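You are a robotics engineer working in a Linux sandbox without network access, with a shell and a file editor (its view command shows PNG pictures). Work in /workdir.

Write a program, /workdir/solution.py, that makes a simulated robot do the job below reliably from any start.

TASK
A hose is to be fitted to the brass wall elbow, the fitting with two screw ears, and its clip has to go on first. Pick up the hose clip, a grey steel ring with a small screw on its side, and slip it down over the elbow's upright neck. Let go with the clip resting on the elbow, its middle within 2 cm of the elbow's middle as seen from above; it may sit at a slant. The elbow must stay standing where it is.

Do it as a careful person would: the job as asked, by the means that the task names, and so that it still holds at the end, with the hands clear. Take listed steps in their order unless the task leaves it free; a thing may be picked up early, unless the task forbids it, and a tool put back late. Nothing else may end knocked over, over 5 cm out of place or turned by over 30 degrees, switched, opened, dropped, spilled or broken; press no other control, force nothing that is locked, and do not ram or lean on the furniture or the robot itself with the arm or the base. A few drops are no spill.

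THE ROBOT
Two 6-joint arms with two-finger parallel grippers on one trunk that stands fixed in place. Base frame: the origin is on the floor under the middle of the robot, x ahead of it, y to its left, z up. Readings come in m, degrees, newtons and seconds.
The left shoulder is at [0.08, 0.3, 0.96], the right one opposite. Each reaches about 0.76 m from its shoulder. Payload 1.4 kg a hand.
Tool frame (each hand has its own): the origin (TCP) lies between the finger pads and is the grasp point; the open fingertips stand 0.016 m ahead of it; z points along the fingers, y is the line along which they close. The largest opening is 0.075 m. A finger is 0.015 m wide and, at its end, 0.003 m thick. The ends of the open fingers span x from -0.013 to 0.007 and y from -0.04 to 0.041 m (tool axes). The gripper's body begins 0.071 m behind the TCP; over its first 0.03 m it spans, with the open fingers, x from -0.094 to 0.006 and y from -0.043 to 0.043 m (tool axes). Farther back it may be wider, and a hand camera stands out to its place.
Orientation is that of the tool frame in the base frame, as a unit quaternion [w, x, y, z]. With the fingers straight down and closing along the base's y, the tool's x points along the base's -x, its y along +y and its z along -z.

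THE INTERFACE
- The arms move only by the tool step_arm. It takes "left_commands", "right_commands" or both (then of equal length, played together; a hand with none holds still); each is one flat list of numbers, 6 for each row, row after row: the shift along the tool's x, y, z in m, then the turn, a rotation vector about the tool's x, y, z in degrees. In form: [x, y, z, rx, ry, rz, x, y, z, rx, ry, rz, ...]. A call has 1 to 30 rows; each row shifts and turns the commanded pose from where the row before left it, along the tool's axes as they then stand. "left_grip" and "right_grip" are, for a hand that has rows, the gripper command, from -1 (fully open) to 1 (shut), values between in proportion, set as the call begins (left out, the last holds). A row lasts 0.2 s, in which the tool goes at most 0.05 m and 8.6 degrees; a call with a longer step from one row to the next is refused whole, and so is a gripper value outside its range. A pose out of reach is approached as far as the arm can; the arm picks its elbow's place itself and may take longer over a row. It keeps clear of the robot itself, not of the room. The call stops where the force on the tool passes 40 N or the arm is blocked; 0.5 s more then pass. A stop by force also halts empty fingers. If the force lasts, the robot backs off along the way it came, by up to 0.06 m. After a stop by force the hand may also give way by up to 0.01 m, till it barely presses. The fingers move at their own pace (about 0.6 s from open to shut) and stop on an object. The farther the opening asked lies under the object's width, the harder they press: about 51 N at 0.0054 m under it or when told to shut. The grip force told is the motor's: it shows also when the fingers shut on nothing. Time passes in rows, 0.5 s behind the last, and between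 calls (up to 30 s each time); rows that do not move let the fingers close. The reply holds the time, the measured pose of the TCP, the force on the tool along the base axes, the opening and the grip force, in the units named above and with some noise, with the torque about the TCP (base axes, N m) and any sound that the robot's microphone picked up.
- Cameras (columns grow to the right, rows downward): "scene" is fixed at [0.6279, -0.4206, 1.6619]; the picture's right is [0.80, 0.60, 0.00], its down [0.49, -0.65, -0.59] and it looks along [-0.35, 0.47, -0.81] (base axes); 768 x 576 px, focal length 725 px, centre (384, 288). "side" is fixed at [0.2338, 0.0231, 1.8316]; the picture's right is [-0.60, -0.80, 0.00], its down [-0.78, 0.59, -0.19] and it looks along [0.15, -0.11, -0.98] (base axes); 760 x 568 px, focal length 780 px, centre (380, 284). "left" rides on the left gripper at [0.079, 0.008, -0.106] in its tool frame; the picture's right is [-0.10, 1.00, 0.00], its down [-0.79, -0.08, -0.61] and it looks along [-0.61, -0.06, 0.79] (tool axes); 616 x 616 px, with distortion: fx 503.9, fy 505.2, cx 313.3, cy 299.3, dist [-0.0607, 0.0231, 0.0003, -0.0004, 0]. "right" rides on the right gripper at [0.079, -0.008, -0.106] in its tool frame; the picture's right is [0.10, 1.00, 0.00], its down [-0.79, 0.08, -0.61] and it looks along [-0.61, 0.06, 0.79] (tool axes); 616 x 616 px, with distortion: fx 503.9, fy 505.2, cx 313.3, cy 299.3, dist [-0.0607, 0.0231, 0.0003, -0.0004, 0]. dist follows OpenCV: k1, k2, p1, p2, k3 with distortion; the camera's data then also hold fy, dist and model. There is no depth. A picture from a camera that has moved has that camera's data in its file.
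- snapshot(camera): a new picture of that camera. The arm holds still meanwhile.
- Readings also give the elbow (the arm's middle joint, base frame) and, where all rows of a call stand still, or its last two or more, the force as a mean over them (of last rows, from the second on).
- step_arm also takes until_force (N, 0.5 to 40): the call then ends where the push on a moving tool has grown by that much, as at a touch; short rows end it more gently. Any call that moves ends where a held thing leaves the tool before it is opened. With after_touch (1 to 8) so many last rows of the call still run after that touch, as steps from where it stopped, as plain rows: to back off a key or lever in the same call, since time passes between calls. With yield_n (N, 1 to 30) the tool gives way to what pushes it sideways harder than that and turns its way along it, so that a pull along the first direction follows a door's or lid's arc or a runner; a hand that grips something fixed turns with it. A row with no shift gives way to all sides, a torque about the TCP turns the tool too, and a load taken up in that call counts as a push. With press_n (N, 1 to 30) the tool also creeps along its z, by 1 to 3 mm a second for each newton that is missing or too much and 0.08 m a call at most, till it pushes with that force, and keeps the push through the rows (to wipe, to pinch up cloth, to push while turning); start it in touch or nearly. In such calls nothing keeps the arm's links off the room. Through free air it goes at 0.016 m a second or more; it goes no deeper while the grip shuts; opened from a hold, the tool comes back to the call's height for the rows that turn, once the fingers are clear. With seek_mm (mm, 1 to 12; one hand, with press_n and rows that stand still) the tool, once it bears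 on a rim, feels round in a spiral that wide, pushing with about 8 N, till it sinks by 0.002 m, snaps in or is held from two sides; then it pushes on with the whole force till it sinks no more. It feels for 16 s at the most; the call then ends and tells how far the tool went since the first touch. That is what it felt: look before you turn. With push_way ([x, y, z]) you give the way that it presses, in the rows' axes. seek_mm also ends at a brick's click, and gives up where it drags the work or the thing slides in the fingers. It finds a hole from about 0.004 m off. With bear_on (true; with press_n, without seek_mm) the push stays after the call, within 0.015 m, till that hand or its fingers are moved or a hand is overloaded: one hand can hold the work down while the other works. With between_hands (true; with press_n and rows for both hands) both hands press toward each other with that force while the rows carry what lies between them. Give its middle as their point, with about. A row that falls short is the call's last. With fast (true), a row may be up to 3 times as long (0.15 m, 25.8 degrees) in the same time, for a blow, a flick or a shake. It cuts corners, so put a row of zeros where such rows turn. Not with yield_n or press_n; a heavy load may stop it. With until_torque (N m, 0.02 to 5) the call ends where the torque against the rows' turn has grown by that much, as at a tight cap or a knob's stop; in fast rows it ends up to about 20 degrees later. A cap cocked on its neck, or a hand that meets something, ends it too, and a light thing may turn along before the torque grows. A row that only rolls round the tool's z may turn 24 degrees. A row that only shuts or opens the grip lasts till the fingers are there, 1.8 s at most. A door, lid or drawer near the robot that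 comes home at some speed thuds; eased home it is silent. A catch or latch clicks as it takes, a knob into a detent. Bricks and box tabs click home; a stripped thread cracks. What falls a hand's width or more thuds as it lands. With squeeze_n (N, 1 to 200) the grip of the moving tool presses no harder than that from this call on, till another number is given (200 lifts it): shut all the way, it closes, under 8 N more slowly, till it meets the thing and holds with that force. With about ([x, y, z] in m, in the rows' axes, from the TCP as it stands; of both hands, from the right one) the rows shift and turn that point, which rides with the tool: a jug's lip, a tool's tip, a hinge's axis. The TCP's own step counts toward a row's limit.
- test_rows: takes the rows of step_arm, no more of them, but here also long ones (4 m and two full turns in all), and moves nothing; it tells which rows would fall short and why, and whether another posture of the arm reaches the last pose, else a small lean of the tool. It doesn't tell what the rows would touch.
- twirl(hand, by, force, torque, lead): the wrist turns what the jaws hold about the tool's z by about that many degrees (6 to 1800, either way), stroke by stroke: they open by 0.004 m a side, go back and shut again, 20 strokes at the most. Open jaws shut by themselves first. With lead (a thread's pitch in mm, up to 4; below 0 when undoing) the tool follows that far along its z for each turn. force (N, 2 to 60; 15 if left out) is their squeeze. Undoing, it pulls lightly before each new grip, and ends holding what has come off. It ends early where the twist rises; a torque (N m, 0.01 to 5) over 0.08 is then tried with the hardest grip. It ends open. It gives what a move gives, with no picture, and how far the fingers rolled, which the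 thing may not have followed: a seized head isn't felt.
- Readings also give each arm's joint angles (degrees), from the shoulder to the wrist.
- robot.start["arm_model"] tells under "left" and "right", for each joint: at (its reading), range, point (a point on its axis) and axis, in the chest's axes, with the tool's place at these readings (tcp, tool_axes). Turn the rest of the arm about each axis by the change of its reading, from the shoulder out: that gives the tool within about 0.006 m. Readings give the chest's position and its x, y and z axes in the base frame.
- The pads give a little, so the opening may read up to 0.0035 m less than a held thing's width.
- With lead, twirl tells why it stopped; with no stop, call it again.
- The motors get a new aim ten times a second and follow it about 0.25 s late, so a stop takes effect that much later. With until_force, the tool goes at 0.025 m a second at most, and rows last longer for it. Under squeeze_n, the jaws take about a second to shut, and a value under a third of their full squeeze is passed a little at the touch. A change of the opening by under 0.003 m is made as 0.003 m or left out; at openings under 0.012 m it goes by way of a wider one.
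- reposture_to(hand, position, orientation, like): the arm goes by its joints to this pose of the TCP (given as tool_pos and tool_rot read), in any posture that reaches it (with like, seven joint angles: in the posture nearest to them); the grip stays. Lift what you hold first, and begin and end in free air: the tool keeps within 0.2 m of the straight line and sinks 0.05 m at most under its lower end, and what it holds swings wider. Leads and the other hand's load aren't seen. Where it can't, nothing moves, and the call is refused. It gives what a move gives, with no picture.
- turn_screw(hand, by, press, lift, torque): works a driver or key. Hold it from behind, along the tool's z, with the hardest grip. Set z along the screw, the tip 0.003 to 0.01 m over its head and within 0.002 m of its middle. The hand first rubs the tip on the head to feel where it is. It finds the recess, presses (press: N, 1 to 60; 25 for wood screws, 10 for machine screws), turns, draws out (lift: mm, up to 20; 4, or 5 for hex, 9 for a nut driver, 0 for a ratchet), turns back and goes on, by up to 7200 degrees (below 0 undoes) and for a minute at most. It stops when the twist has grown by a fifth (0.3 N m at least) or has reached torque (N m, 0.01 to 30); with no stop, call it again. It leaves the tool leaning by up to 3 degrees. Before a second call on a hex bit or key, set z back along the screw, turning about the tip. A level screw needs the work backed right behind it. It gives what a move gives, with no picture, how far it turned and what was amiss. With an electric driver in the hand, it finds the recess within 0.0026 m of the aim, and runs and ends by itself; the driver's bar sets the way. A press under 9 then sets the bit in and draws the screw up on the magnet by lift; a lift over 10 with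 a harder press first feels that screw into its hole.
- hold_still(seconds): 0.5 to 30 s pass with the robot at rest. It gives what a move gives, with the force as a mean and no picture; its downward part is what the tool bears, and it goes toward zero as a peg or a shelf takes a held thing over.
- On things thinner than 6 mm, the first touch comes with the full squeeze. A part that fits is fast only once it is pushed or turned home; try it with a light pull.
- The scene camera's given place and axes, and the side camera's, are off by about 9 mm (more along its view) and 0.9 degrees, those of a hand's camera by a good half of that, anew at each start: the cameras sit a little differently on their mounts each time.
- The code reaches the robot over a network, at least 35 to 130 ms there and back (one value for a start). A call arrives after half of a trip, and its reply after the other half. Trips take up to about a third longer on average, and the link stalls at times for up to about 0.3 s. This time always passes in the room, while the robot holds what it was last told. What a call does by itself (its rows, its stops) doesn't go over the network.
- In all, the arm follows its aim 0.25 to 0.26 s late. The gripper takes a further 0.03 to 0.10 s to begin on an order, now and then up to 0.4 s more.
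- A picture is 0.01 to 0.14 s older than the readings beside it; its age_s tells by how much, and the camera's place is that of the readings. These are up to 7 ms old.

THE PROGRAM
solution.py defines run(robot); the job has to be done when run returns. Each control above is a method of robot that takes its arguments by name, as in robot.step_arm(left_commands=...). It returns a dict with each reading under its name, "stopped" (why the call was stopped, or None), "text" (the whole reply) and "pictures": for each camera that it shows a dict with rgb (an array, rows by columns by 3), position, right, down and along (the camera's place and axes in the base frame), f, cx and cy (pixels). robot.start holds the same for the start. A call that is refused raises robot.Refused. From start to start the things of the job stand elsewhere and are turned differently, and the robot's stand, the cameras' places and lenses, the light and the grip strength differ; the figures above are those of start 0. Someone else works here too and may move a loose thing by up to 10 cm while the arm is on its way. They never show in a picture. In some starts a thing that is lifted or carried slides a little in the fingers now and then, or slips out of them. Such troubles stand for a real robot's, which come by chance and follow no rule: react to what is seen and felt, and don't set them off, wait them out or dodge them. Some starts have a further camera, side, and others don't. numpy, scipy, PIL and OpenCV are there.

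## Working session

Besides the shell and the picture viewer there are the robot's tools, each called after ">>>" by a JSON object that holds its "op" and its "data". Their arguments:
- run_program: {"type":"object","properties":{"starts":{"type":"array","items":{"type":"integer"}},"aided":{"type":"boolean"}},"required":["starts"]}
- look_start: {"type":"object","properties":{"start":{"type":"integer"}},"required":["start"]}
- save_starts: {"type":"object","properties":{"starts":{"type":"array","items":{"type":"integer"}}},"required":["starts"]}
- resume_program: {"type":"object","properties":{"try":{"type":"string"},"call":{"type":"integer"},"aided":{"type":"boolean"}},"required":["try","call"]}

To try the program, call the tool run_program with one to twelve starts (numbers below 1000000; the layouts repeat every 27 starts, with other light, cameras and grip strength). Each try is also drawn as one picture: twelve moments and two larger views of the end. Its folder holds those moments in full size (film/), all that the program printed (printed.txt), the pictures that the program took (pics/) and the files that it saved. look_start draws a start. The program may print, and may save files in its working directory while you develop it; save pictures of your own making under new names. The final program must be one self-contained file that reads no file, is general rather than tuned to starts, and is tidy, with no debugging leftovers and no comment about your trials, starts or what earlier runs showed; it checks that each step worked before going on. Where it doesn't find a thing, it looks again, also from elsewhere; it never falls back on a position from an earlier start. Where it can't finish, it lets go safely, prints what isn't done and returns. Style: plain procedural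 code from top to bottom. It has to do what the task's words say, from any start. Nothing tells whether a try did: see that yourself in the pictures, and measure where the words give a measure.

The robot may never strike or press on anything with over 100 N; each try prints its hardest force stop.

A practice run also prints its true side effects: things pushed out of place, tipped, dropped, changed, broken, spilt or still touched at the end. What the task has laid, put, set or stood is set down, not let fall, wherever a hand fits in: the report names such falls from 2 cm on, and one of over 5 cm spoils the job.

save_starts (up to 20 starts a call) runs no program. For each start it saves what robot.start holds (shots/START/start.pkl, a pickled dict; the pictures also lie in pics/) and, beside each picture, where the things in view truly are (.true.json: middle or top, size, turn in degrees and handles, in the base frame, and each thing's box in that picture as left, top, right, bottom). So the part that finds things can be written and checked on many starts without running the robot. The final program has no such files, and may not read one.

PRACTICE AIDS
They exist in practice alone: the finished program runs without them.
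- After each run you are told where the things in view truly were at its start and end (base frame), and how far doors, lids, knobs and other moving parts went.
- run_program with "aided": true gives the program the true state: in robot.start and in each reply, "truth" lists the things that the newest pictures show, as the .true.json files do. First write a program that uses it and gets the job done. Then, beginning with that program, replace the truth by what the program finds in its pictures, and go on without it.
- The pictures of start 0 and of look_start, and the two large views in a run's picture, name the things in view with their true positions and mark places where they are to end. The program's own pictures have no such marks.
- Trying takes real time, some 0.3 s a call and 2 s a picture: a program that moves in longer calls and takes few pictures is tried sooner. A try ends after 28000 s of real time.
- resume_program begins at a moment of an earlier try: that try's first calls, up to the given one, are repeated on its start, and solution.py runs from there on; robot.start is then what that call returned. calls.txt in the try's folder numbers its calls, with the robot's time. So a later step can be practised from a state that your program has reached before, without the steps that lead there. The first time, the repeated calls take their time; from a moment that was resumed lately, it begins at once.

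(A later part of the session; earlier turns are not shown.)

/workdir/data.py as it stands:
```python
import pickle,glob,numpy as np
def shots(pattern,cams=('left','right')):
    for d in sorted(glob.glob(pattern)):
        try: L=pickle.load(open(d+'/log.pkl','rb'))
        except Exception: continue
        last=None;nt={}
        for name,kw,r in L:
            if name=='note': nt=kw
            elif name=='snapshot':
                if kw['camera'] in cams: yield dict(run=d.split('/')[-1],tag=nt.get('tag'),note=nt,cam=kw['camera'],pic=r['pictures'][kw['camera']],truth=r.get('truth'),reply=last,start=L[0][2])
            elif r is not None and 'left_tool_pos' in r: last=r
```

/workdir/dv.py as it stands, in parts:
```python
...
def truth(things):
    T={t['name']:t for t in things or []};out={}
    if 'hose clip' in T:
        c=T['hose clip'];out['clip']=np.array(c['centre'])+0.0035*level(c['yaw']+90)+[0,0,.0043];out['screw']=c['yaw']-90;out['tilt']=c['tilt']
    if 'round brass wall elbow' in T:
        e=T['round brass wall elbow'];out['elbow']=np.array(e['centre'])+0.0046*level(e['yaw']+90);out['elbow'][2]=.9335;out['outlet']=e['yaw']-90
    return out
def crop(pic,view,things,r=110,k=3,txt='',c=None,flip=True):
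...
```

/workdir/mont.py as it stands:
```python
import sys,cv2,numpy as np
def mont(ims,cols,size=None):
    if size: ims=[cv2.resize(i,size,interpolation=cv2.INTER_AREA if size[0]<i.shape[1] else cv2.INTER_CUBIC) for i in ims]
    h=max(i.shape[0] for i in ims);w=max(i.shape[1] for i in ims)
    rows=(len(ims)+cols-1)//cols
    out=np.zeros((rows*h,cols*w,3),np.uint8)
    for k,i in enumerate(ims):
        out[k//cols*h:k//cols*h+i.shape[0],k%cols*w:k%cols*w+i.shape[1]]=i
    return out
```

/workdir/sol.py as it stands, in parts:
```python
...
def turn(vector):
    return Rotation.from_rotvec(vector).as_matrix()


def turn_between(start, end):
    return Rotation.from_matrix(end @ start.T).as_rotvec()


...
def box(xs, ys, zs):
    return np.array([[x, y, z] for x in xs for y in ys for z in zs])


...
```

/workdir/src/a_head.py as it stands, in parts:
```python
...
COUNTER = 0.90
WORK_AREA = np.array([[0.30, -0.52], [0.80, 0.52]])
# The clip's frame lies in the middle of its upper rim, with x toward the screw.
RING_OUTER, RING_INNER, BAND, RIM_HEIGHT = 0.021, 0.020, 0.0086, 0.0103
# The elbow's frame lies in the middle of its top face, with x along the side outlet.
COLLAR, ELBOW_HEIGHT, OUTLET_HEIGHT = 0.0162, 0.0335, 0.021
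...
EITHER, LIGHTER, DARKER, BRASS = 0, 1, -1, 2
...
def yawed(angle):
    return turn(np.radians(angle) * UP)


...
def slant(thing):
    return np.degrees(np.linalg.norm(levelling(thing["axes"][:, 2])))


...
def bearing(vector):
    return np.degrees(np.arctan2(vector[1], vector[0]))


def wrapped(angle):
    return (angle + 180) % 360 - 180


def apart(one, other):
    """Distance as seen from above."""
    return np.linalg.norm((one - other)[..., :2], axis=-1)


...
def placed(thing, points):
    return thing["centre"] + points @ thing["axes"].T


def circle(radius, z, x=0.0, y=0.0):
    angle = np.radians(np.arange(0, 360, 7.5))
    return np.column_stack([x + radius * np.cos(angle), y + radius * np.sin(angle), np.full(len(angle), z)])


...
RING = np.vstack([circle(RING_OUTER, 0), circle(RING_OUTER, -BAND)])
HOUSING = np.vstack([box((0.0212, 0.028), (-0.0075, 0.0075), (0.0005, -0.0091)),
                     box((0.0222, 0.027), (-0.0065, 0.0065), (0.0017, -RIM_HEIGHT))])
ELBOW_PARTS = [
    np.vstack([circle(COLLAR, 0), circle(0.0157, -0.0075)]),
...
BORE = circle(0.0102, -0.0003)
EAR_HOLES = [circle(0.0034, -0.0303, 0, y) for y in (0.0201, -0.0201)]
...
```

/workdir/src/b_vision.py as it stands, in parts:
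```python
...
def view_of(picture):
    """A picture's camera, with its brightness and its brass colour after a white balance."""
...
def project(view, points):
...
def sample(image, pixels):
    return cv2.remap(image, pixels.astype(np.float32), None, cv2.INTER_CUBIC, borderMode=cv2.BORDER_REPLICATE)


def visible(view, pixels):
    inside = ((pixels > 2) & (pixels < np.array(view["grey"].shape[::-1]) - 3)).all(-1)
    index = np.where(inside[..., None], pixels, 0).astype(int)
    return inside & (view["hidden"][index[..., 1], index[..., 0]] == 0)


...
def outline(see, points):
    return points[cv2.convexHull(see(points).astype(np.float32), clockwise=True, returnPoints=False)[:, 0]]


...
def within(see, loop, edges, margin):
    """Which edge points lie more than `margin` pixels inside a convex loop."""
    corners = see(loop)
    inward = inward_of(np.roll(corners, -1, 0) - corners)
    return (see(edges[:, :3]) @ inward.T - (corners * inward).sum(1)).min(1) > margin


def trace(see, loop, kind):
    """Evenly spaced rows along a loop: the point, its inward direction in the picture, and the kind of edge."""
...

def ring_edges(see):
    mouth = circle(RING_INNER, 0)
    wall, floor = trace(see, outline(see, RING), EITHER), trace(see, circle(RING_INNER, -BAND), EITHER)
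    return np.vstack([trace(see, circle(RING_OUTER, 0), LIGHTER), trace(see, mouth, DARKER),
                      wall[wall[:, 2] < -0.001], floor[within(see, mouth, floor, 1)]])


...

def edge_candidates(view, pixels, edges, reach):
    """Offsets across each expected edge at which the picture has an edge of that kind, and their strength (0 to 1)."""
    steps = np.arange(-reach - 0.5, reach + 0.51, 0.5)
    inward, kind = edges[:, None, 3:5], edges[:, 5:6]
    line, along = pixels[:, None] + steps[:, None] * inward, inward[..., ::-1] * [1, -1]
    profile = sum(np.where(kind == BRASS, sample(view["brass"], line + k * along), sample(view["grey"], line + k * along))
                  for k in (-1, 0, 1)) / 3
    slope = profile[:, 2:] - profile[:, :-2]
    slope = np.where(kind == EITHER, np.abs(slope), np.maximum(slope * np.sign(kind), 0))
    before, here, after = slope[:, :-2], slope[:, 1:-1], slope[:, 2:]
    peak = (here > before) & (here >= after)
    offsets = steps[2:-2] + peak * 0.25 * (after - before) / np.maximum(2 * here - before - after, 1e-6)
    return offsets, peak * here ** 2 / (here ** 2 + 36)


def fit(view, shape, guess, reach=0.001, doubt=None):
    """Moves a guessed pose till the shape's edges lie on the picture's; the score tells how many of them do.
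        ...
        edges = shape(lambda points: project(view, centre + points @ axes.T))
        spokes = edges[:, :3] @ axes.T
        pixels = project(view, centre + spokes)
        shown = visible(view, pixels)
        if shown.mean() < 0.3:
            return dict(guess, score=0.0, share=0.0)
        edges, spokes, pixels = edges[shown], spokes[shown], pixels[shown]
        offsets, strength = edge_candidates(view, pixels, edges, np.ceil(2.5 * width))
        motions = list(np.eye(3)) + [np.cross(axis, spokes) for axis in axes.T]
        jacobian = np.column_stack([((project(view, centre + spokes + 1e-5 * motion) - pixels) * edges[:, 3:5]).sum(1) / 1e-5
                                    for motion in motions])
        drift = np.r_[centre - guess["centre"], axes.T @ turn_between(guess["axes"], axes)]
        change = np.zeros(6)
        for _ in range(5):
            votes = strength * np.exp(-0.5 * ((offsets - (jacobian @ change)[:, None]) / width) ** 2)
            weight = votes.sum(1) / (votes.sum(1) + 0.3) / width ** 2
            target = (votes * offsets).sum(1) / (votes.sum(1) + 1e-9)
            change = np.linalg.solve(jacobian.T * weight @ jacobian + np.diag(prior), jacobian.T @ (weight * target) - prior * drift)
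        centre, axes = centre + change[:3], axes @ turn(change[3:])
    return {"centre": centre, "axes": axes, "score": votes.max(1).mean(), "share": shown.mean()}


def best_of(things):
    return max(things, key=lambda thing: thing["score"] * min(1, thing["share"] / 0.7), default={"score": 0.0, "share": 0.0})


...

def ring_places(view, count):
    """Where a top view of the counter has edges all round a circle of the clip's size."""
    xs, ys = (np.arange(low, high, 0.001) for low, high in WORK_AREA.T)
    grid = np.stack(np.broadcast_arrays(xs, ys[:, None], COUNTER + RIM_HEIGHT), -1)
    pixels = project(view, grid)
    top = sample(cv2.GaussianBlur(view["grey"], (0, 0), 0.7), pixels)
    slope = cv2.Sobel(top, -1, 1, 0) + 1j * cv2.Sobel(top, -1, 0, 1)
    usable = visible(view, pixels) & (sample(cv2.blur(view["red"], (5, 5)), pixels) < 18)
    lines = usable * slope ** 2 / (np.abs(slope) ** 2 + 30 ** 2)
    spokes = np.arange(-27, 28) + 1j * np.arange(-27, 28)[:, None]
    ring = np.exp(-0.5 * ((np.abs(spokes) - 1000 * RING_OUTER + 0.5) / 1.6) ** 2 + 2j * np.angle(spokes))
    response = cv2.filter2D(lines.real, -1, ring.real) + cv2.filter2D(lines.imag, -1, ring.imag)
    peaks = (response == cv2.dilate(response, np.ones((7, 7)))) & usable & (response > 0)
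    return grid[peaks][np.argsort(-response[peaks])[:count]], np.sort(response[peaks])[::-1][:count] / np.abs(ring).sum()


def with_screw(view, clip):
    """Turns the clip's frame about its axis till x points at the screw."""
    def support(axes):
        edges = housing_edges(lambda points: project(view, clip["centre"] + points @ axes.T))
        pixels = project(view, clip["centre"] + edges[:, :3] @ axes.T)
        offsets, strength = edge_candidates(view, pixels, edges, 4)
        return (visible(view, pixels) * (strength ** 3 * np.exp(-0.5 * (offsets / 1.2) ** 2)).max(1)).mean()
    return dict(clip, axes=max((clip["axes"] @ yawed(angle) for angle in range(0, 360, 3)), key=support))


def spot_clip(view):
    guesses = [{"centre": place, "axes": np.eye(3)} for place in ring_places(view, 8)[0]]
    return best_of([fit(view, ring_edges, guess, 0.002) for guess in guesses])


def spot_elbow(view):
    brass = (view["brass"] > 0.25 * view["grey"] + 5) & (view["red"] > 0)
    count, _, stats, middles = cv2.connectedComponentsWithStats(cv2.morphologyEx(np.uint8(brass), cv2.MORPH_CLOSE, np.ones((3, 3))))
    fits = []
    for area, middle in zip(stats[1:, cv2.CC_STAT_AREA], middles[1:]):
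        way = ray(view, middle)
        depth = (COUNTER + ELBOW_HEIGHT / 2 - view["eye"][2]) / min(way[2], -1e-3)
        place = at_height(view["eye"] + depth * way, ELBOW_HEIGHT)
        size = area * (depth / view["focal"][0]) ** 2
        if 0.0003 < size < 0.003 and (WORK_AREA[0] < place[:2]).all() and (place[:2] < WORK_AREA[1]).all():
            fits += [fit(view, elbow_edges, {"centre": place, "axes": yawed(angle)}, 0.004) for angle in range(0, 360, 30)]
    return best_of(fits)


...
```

```bash
cd /workdir && python - <<'E'
s=open('src/a_head.py').read()
s=s.replace('''ELBOW_PARTS = [''','''SCREW_HEAD = np.vstack([circle(0.0036, y, 0.0246, -0.0043)[::8, [0, 2, 1]] for y in (0.0075, 0.0138)])
ELBOW_PARTS = [''',1)
open('src/a_head.py','w').write(s)
s=open('src/b_vision.py').read()
a=s.index('def ring_edges');b=s.index('def edge_candidates')
s=s[:a]+'''def clear_of(see, edges, loops):
    for loop in loops:
        edges = edges[~within(see, loop, edges, -1)]
    return edges


def ring_edges(see):
    rim, mouth, floor = (outline(see, loop) for loop in (circle(RING_OUTER, 0), circle(RING_INNER, 0), circle(RING_INNER, -BAND)))
    wall, floor = trace(see, outline(see, RING), EITHER), trace(see, floor, EITHER)
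    return np.vstack([trace(see, rim, LIGHTER), trace(see, mouth, DARKER),
                      wall[wall[:, 2] < -0.001], floor[within(see, mouth, floor, 1)]])


def screw_edges(see):
    ring, housing, head = (outline(see, part) for part in (RING, HOUSING, SCREW_HEAD))
    return np.vstack([clear_of(see, trace(see, housing, LIGHTER), [ring, head]),
                      clear_of(see, trace(see, head, LIGHTER), [ring, housing])])


def clip_edges(see):
    return np.vstack([clear_of(see, ring_edges(see), [outline(see, HOUSING), outline(see, SCREW_HEAD)]), screw_edges(see)])


def elbow_edges(see):
    loops = [outline(see, part) for part in ELBOW_PARTS]
    face = trace(see, circle(COLLAR, 0), LIGHTER)
    return np.vstack([trace(see, BORE, DARKER), face[within(see, loops[0], face, 2)]]
                     + [clear_of(see, trace(see, hole, DARKER), loops[:-1]) for hole in EAR_HOLES]
                     + [clear_of(see, trace(see, loop, BRASS), loops[:k] + loops[k + 1:]) for k, loop in enumerate(loops)])


'''+s[b:]
a=s.index('def ring_places');b=s.index('def spot_elbow')
s=s[:a]+'''def ring_places(view, count):
    """Places with edges all round a circle of about the clip's size, in a top view of the counter."""
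    xs, ys = (np.arange(low, high, 0.001) for low, high in WORK_AREA.T)
    grid = np.stack(np.broadcast_arrays(xs, ys[:, None], COUNTER + RIM_HEIGHT), -1)
    pixels = project(view, grid)
    top = sample(cv2.GaussianBlur(view["grey"], (0, 0), 0.7), pixels)
    slope = cv2.Sobel(top, -1, 1, 0) + 1j * cv2.Sobel(top, -1, 0, 1)
    copper = sample(cv2.blur(view["red"], (5, 5)), pixels) > 18
    usable = visible(view, pixels) & ~copper & (apart(grid, view["eye"]) < 4 * (view["eye"][2] - COUNTER))
    lines = usable * slope ** 2 / (np.abs(slope) ** 2 + 30 ** 2)
    spokes = np.arange(-29, 30) + 1j * np.arange(-29, 30)[:, None]
    spread = 1.5 * view["doubt"][0] / (view["eye"][2] - COUNTER)
    places = []
    for scale in 1 + np.array([0, -0.09, 0.09, -0.18, 0.18]):
        if abs(scale - 1) <= spread + 0.03:
            ring = np.exp(-0.5 * ((np.abs(spokes) - 1000 * RING_OUTER * scale + 0.5) / 1.6) ** 2 + 2j * np.angle(spokes)) / scale
            response = cv2.filter2D(lines.real, -1, ring.real) + cv2.filter2D(lines.imag, -1, ring.imag)
            peaks = usable & (response > 0) & (response == cv2.dilate(response, np.ones((7, 7))))
            places += list(view["eye"] + (grid[peaks][np.argsort(-response[peaks])[:count]] - view["eye"]) / scale)
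    return places


def with_screw(view, ring):
    """Turns a ring's frame about its axis till the screw fits too; the clip may lie either way up."""
    def support(axes):
        edges = screw_edges(lambda points: project(view, ring["centre"] + points @ axes.T))
        pixels = project(view, ring["centre"] + edges[:, :3] @ axes.T)
        offsets, strength = edge_candidates(view, pixels, edges, 4)
        return (visible(view, pixels) * (strength ** 3 * np.exp(-0.5 * (offsets / 1.2) ** 2)).max(1)).sum() / (len(edges) + 10)
    turns = [ring["axes"] @ yawed(angle) * [1, side, 1] for angle in range(0, 360, 4) for side in (1, -1)]
    return fit(view, clip_edges, dict(ring, axes=max(turns, key=support)), 0)


def spot_clip(view):
    ring = best_of([fit(view, ring_edges, {"centre": place, "axes": np.eye(3)}, 0.002) for place in ring_places(view, 6)])
    return with_screw(view, ring) if ring["score"] > 0.25 else ring


'''+s[b:]
open('src/b_vision.py','w').write(s)
E
cat src/*.py > sol.py
cat > t7.py <<'E'
from dv import *
import sys,time
res=[]
for s in shots(sys.argv[1]):
    if s['tag'] in('shut','lifted','elbow1','elbow2','elbow3'): continue
    T=truth(s['truth']);v=view_of(s['pic']);v['doubt']=(.015,.1)
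    t=time.time();c=spot_clip(v)
    r=dict(run=s['run'][-3:]+s['cam'][0],tag=s['tag'],lean=s['note'].get('lean'),S=c['score'],share=c['share'],t=time.time()-t,ok=False,vis=0,d=0)
    if 'clip' in T:
        r['vis']=visible(v,project(v,T['clip']+circle(.024,-.005))).mean();r['d']=np.linalg.norm(T['clip']-v['eye'])
        if 'centre' in c and apart(c['centre'],T['clip'])<.03:
            r['ok']=True;r['screw']=wrapped(bearing(c['axes'][:,0])-T['screw']);r['det']=np.linalg.det(c['axes']);r['slant']=slant(c)
    res.append(r)
pickle.dump(res,open(sys.argv[2],'wb'))
E
cat > t8.py <<'E'
import pickle,numpy as np
np.set_printoptions(suppress=True,linewidth=200)
R=pickle.load(open('v/r7.pkl','rb'))+pickle.load(open('v/r8.pkl','rb'))
print('false',[(r['run'],r['tag'],round(float(r['S']),2),round(float(r['share']),2)) for r in sorted(R,key=lambda r:-r['S']) if not r['ok']][:8],np.mean([r['t'] for r in R]))
for r in R:
    if r['tag'] not in('elbow','go') and r['vis']>.8 and (not r['ok'] or r['S']<.5) or r['ok'] and (abs(r['screw'])>7 or r['det']<0): print(r['run'],r['tag'],r['lean'],r['ok'],'d%.2f vis%.2f S%.2f'%(r['d'],r['vis'],r['S']),np.round([r.get('screw',999),r.get('det',0),r.get('slant',0)]))
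s=np.array([r['screw'] for r in R if 'screw' in r]);print(len(s),np.percentile(s,[5,25,50,75,95]),np.percentile([r['S'] for r in R if r['ok']],[5,25,50,75]))
E
export OMP_NUM_THREADS=1; (python t7.py 'runs/007_start*' v/r7.pkl & python t7.py 'runs/008_start*' v/r8.pkl; wait); python t8.py
```

```text
false [('130r', 'clip', 0.77, 1.0), ('123l', 'elbow', 0.41, 0.94), ('127r', 'elbow', 0.41, 1.0), ('135l', 'elbow', 0.41, 1.0), ('128r', 'elbow', 0.41, 1.0), ('135l', 'elbow', 0.4, 1.0), ('128r', 'elbow', 0.39, 1.0), ('128r', 'elbow', 0.39, 1.0)] 0.7713801501745201
108r look2 24 False d0.24 vis1.00 S0.36 [999   0   0]
112r far 45 True d0.28 vis1.00 S0.63 [ 6. -1.  5.]
112r look1 45 True d0.22 vis1.00 S0.42 [10. -1.  8.]
116r look1 33 True d0.22 vis1.00 S0.60 [-13.   1.   2.]
116r look2 33 True d0.20 vis1.00 S0.54 [13. -1.  2.]
117l look2 24 True d0.21 vis1.00 S0.49 [1. 1. 4.]
118r down 24 True d0.14 vis1.00 S0.84 [7. 1. 4.]
119r far 36 True d0.29 vis1.00 S0.47 [5. 1. 6.]
119r look2 36 True d0.25 vis1.00 S0.24 [-1. -1.  3.]
123l elbow 40 True d0.34 vis1.00 S0.39 [74. -1.  8.]
123l elbow 40 True d0.34 vis1.00 S0.40 [173.   1.   4.]
123r clip 40 True d0.19 vis1.00 S0.47 [5. 1. 2.]
127r clip 25 True d0.14 vis0.50 S0.79 [-7.  1.  6.]
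127r clip 40 True d0.19 vis1.00 S0.47 [-1.  1.  7.]
128r clip 25 True d0.20 vis0.94 S0.44 [ 3. -1.  6.]
128r clip 40 True d0.17 vis1.00 S0.76 [12.  1.  2.]
128r clip 40 True d0.20 vis1.00 S0.74 [10. -1.  3.]
128r clip 40 True d0.19 vis1.00 S0.57 [ 3. -1.  2.]
130r elbow 10 True d0.22 vis1.00 S0.49 [-1. -1.  8.]
130r clip 25 True d0.20 vis0.73 S0.73 [-2. -1.  5.]
130r clip 25 True d0.18 vis1.00 S0.76 [-2. -1.  2.]
130r clip 25 False d0.20 vis1.00 S0.77 [999   0   0]
130r clip 40 True d0.20 vis1.00 S0.37 [-6. -1.  7.]
130r clip 40 True d0.19 vis1.00 S0.35 [ 4. -1.  7.]
130r clip 25 True d0.19 vis1.00 S0.72 [-2. -1.  6.]
133l elbow 30 True d0.29 vis1.00 S0.42 [-15.  -1.   6.]
133l elbow 40 True d0.29 vis1.00 S0.40 [-21.  -1.  10.]
133l elbow 40 True d0.26 vis1.00 S0.40 [67. -1.  7.]
133l elbow 40 True d0.28 vis1.00 S0.32 [70. -1.  6.]
133l elbow 25 True d0.24 vis0.52 S0.16 [156.  -1.   9.]
133l clip 25 True d0.20 vis0.69 S0.55 [ 3. -1. 14.]
133l clip 25 True d0.18 vis1.00 S0.70 [ 7. -1.  7.]
133l clip 25 True d0.17 vis1.00 S0.71 [ 7. -1.  6.]
133l clip 30 True d0.19 vis1.00 S0.67 [32. -1.  9.]
133l clip 40 True d0.17 vis1.00 S0.65 [11. -1.  7.]
135l elbow 30 True d0.37 vis1.00 S0.29 [32. -1. 10.]
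135l elbow 40 True d0.38 vis1.00 S0.24 [23. -1.  8.]
135l elbow 40 True d0.37 vis1.00 S0.21 [53. -1.  8.]
135r clip 25 True d0.25 vis1.00 S0.52 [-4. -1. 10.]
135r clip 25 True d0.17 vis1.00 S0.72 [ 2. -1.  6.]
135r clip 40 True d0.19 vis1.00 S0.52 [-3. -1.  3.]
135r clip 40 True d0.19 vis1.00 S0.45 [-3.  1.  2.]
135r clip 25 True d0.19 vis1.00 S0.55 [15. -1.  6.]
124 [-5.59108586 -1.22172497  1.37228416  4.82303396 32.02488725] [0.3553209  0.52844236 0.64528268 0.72224215]
```

```bash
cd /workdir && cat > t9.py <<'E'
from dv import *
ims=[]
S=[s for s in shots('runs/008_start*') if s['tag']=='clip']
for s in S[6::4][:12]:
    T=truth(s['truth']);v=view_of(s['pic']);v['doubt']=(.015,.1)
    if 'clip' not in T: continue
    c=best_of([fit(v, ring_edges, {"centre": place, "axes": np.eye(3)}, 0.002) for place in ring_places(v, 6)])
    c['axes']=c['axes']@yawed(T['screw']-bearing(c['axes'][:,0]))
    ims.append(crop(s['pic'],v,[(screw_edges,c)],r=55,k=4,c=project(v,placed(c,np.array([.02,.002,-.004]))),txt=f"{c['score']:.2f}"))
cv2.imwrite('v/m1.jpg',mont(ims,4))
E
OMP_NUM_THREADS=1 python t9.py
```

```text
(no output)
```

View /workdir/v/m1.jpg

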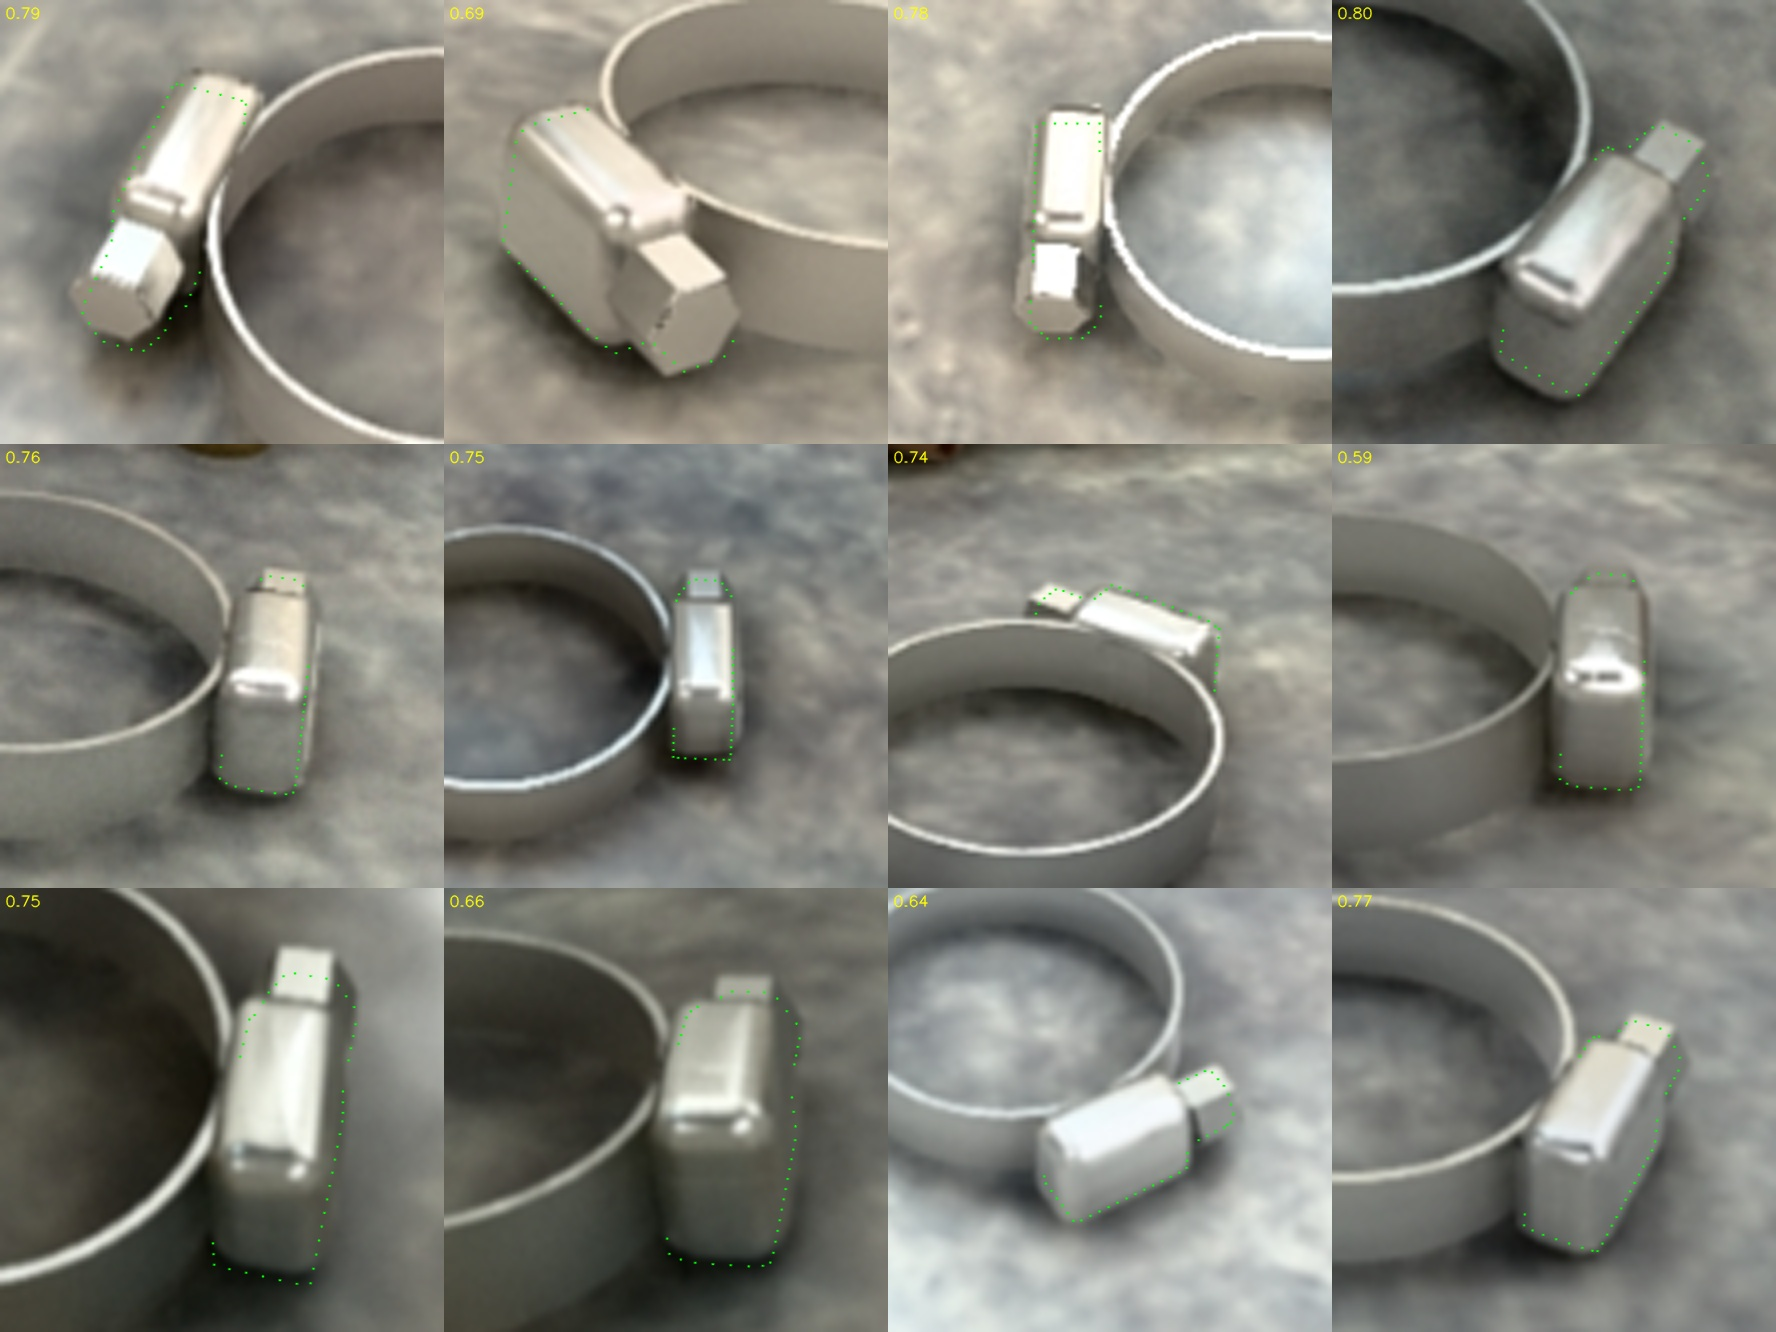

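```bash
cd /workdir && python - <<'E'
s=open('src/b_vision.py').read()
s=s.replace("[np.cross(axis, spokes) for axis in axes.T]","[np.cross(axis, spokes) for axis in np.eye(3)]").replace('axes.T @ turn_between(guess["axes"], axes)]','turn_between(guess["axes"], axes)]').replace("axes @ turn(change[3:])","turn(change[3:]) @ axes")
open('src/b_vision.py','w').write(s)
E
cat src/*.py > sol.py
cat > cal2.py <<'E'
from dv import *
import sol
from scipy.optimize import minimize
V=[]
for s in shots('runs/00[78]_start*'):
    if s['tag'] not in('clip','look1','look2'): continue
    T=truth(s['truth']);v=view_of(s['pic']);v['doubt']=(.015,.1)
    if 'clip' not in T: continue
    c=best_of([fit(v, ring_edges, {"centre": place, "axes": np.eye(3)}, 0.002) for place in ring_places(v, 3)])
    if c['score']<.55 or apart(c['centre'],T['clip'])>.03 or c['share']<1: continue
    c['axes']=c['axes']@yawed(T['screw']-bearing(c['axes'][:,0]));v['brass']=v['grey'];del v['red'];V.append([v,c])
V=V[::2];print(len(V))
P=dict(x0=21.0,x1=28.4,y=8.0,z0=1.7,z1=-10.3,b=1.2,hr=4.0,hx=24.8,hz=-4.3,hy=14.6)
def setp():
    p={k:x/1e3 for k,x in P.items()};b=p['b']
    sol.HOUSING=np.vstack([box((p['x0']+i*b,p['x1']-i*b),(-p['y']+j*b,p['y']-j*b),(p['z0']-k*b,p['z1']+k*b)) for i,j,k in((0,1,1),(1,0,1),(1,1,0))])
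    sol.SCREW_HEAD=np.vstack([circle(p['hr'], y, p['hx'],p['hz'])[::8, [0, 2, 1]] for y in (p['y'], p['hy'])])
def sup(v,c,axes):
    edges = screw_edges(lambda points: project(v, c["centre"] + points @ axes.T))
    pixels = project(v, c["centre"] + edges[:, :3] @ axes.T)
    offsets, strength = edge_candidates(v, pixels, edges, 4)
    return (strength**2 * np.exp(-0.5 * (offsets / 1.2) ** 2)).max(1).mean()
def tot():
    setp();return np.mean([sup(v,c,c['axes']) for v,c in V])
for it in range(4):
    setp()
    for v,c in V: c['axes']=max((c['axes']@yawed(a) for a in np.arange(-6,6.1,1)/(1+it)),key=lambda A:sup(v,c,A))
    for k in P:
        x=P[k];sc={}
        for d in(-.6,-.3,-.15,0,.15,.3,.6): P[k]=x+d;sc[x+d]=tot()
        P[k]=max(sc,key=sc.get)
    print(round(tot(),3),{k:round(x,2) for k,x in P.items()},flush=True)
E
OMP_NUM_THREADS=1 python cal2.py
```

```text
30
0.507 {'x0': 20.85, 'x1': 28.1, 'y': 8.0, 'z0': 1.1, 'z1': -10.45, 'b': 1.2, 'hr': 4.0, 'hx': 24.8, 'hz': -4.3, 'hy': 14.6}
0.522 {'x0': 20.85, 'x1': 27.95, 'y': 8.0, 'z0': 0.95, 'z1': -10.45, 'b': 1.2, 'hr': 4.0, 'hx': 24.8, 'hz': -4.3, 'hy': 14.6}
0.526 {'x0': 20.85, 'x1': 27.95, 'y': 8.0, 'z0': 0.95, 'z1': -10.45, 'b': 1.2, 'hr': 4.0, 'hx': 24.8, 'hz': -4.3, 'hy': 14.6}
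0.526 {'x0': 20.85, 'x1': 27.95, 'y': 8.0, 'z0': 0.95, 'z1': -10.45, 'b': 1.2, 'hr': 4.0, 'hx': 24.8, 'hz': -4.3, 'hy': 14.6}
```

```bash
cd /workdir && python - <<'E'
s=open('src/a_head.py').read()
a=s.index('HOUSING =');b=s.index('ELBOW_PARTS =')
s=s[:a]+'''HOUSING = np.vstack([box((0.021, 0.028), (-0.0068, 0.0068), (-0.0002, -0.0092)),
                     box((0.0222, 0.0268), (-0.008, 0.008), (-0.0002, -0.0092)),
                     box((0.0222, 0.0268), (-0.0068, 0.0068), (0.001, -0.0104))])
SCREW_HEAD = np.vstack([circle(0.004, y, 0.0248, -0.0043)[::8, [0, 2, 1]] for y in (0.008, 0.0146)])
'''+s[b:]
s=s.replace('0.0086, 0.0103','0.0086, 0.0097')
open('src/a_head.py','w').write(s)
E
cat src/*.py > sol.py
export OMP_NUM_THREADS=1; (python t7.py 'runs/007_start*' v/r7.pkl & python t7.py 'runs/008_start*' v/r8.pkl; wait); python t8.py
```

```text
false [('130r', 'clip', 0.79, 1.0), ('133l', 'elbow', 0.54, 0.46), ('128r', 'elbow', 0.47, 1.0), ('128r', 'elbow', 0.46, 1.0), ('123l', 'elbow', 0.46, 1.0), ('133l', 'elbow', 0.46, 1.0), ('128r', 'elbow', 0.43, 1.0), ('135l', 'elbow', 0.43, 1.0)] 0.7959516967635557
108r look2 24 False d0.24 vis1.00 S0.31 [999   0   0]
116r look2 33 True d0.20 vis1.00 S0.55 [15. -1.  1.]
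119r far 36 True d0.29 vis1.00 S0.46 [3. 1. 6.]
119r look1 36 True d0.22 vis1.00 S0.50 [3. 1. 5.]
119r look2 36 True d0.25 vis1.00 S0.41 [ 5. -1.  6.]
123l elbow 30 True d0.34 vis1.00 S0.45 [-21.   1.   3.]
123l elbow 40 True d0.34 vis1.00 S0.43 [-21.   1.   4.]
123l elbow 40 True d0.34 vis1.00 S0.39 [159.   1.   4.]
123r clip 40 True d0.19 vis1.00 S0.49 [3. 1. 2.]
127r clip 25 True d0.14 vis0.50 S0.80 [-7.  1.  5.]
127r clip 40 True d0.19 vis1.00 S0.50 [-3.  1.  7.]
128r clip 40 True d0.17 vis1.00 S0.77 [ 0. -1.  2.]
128r clip 40 True d0.20 vis1.00 S0.74 [ 1. -1.  1.]
128r clip 40 True d0.19 vis1.00 S0.58 [ 0. -1.  2.]
130r elbow 40 True d0.21 vis1.00 S0.49 [7. 1. 3.]
130r elbow 10 True d0.22 vis1.00 S0.72 [ 1. -1.  2.]
130r clip 25 True d0.25 vis1.00 S0.73 [ 2. -1.  3.]
130r clip 25 True d0.18 vis1.00 S0.78 [ 2. -1.  3.]
130r clip 25 False d0.20 vis1.00 S0.79 [999   0   0]
130r clip 40 True d0.20 vis1.00 S0.69 [ 1. -1.  4.]
130r clip 40 True d0.19 vis1.00 S0.59 [ 1. -1.  4.]
130r clip 25 True d0.19 vis1.00 S0.74 [ 2. -1.  4.]
133l elbow 25 True d0.22 vis1.00 S0.60 [37.  1.  5.]
133l elbow 30 True d0.29 vis1.00 S0.46 [ 5. -1.  5.]
133l elbow 40 True d0.29 vis1.00 S0.43 [-19.  -1.   6.]
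133l elbow 40 True d0.26 vis1.00 S0.44 [-23.  -1.   6.]
133l elbow 40 True d0.28 vis1.00 S0.42 [-24.  -1.   6.]
133l clip 25 True d0.20 vis0.69 S0.63 [38.  1.  5.]
133l clip 40 True d0.17 vis1.00 S0.63 [11. -1.  6.]
135l elbow 40 True d0.38 vis1.00 S0.49 [18.  1.  2.]
135r clip 40 True d0.19 vis1.00 S0.57 [ 1. -1.  1.]
135r clip 40 True d0.19 vis1.00 S0.47 [-0.  1.  2.]
123 [-5.16671932 -1.1587066   1.10969863  3.08073568  7.17012658] [0.43230712 0.58212117 0.67296746 0.74303887]
```

```bash
cd /workdir && python - <<'E'
s=open('src/b_vision.py').read()
s=s.replace('''screw fits too; the clip may lie either way up."""''','''screw fits too."""''')
s=s.replace('''[ring["axes"] @ yawed(angle) * [1, side, 1] for angle in range(0, 360, 4) for side in (1, -1)]''','''[ring["axes"] @ yawed(angle) for angle in range(0, 360, 3)]''')
s=s.replace('''    rim, mouth, floor = (outline(see, loop) for loop in (circle(RING_OUTER, 0), circle(RING_INNER, 0), circle(RING_INNER, -BAND)))
    wall, floor = trace(see, outline(see, RING), EITHER), trace(see, floor, EITHER)
    return np.vstack([trace(see, rim, LIGHTER),''','''    mouth = circle(RING_INNER, 0)
    wall, floor = trace(see, outline(see, RING), EITHER), trace(see, circle(RING_INNER, -BAND), EITHER)
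    return np.vstack([trace(see, circle(RING_OUTER, 0), LIGHTER),''')
open('src/b_vision.py','w').write(s)
E
cat src/*.py > sol.py
cat > t9.py <<'E'
from dv import *
R=pickle.load(open('v/r7.pkl','rb'))+pickle.load(open('v/r8.pkl','rb'))
idx=set([i for i in np.argsort([-r['S'] for r in R]) if not R[i]['ok']][1:13]+[i for i in np.argsort([r['S'] for r in R]) if R[i]['ok'] and R[i]['tag']!='elbow'][:8])
ims=[];i=-1
for s in shots('runs/00[78]_start*'):
    if s['tag'] in('shut','lifted','elbow1','elbow2','elbow3'): continue
    i+=1
    if i not in idx: continue
    v=view_of(s['pic']);v['doubt']=(.015,.1);c=spot_clip(v)
    ims.append((R[i]['ok'],crop(s['pic'],v,[(clip_edges,c)],r=95,k=2,txt=f"{s['run'][-3:]} {c['score']:.2f} z{c['centre'][2]:.3f} sl{slant(c):.0f}")))
cv2.imwrite('v/m1.jpg',mont([x[1] for x in sorted(ims,key=lambda x:x[0])],5))
E
OMP_NUM_THREADS=1 python t9.py
```

```text
(no output)
```

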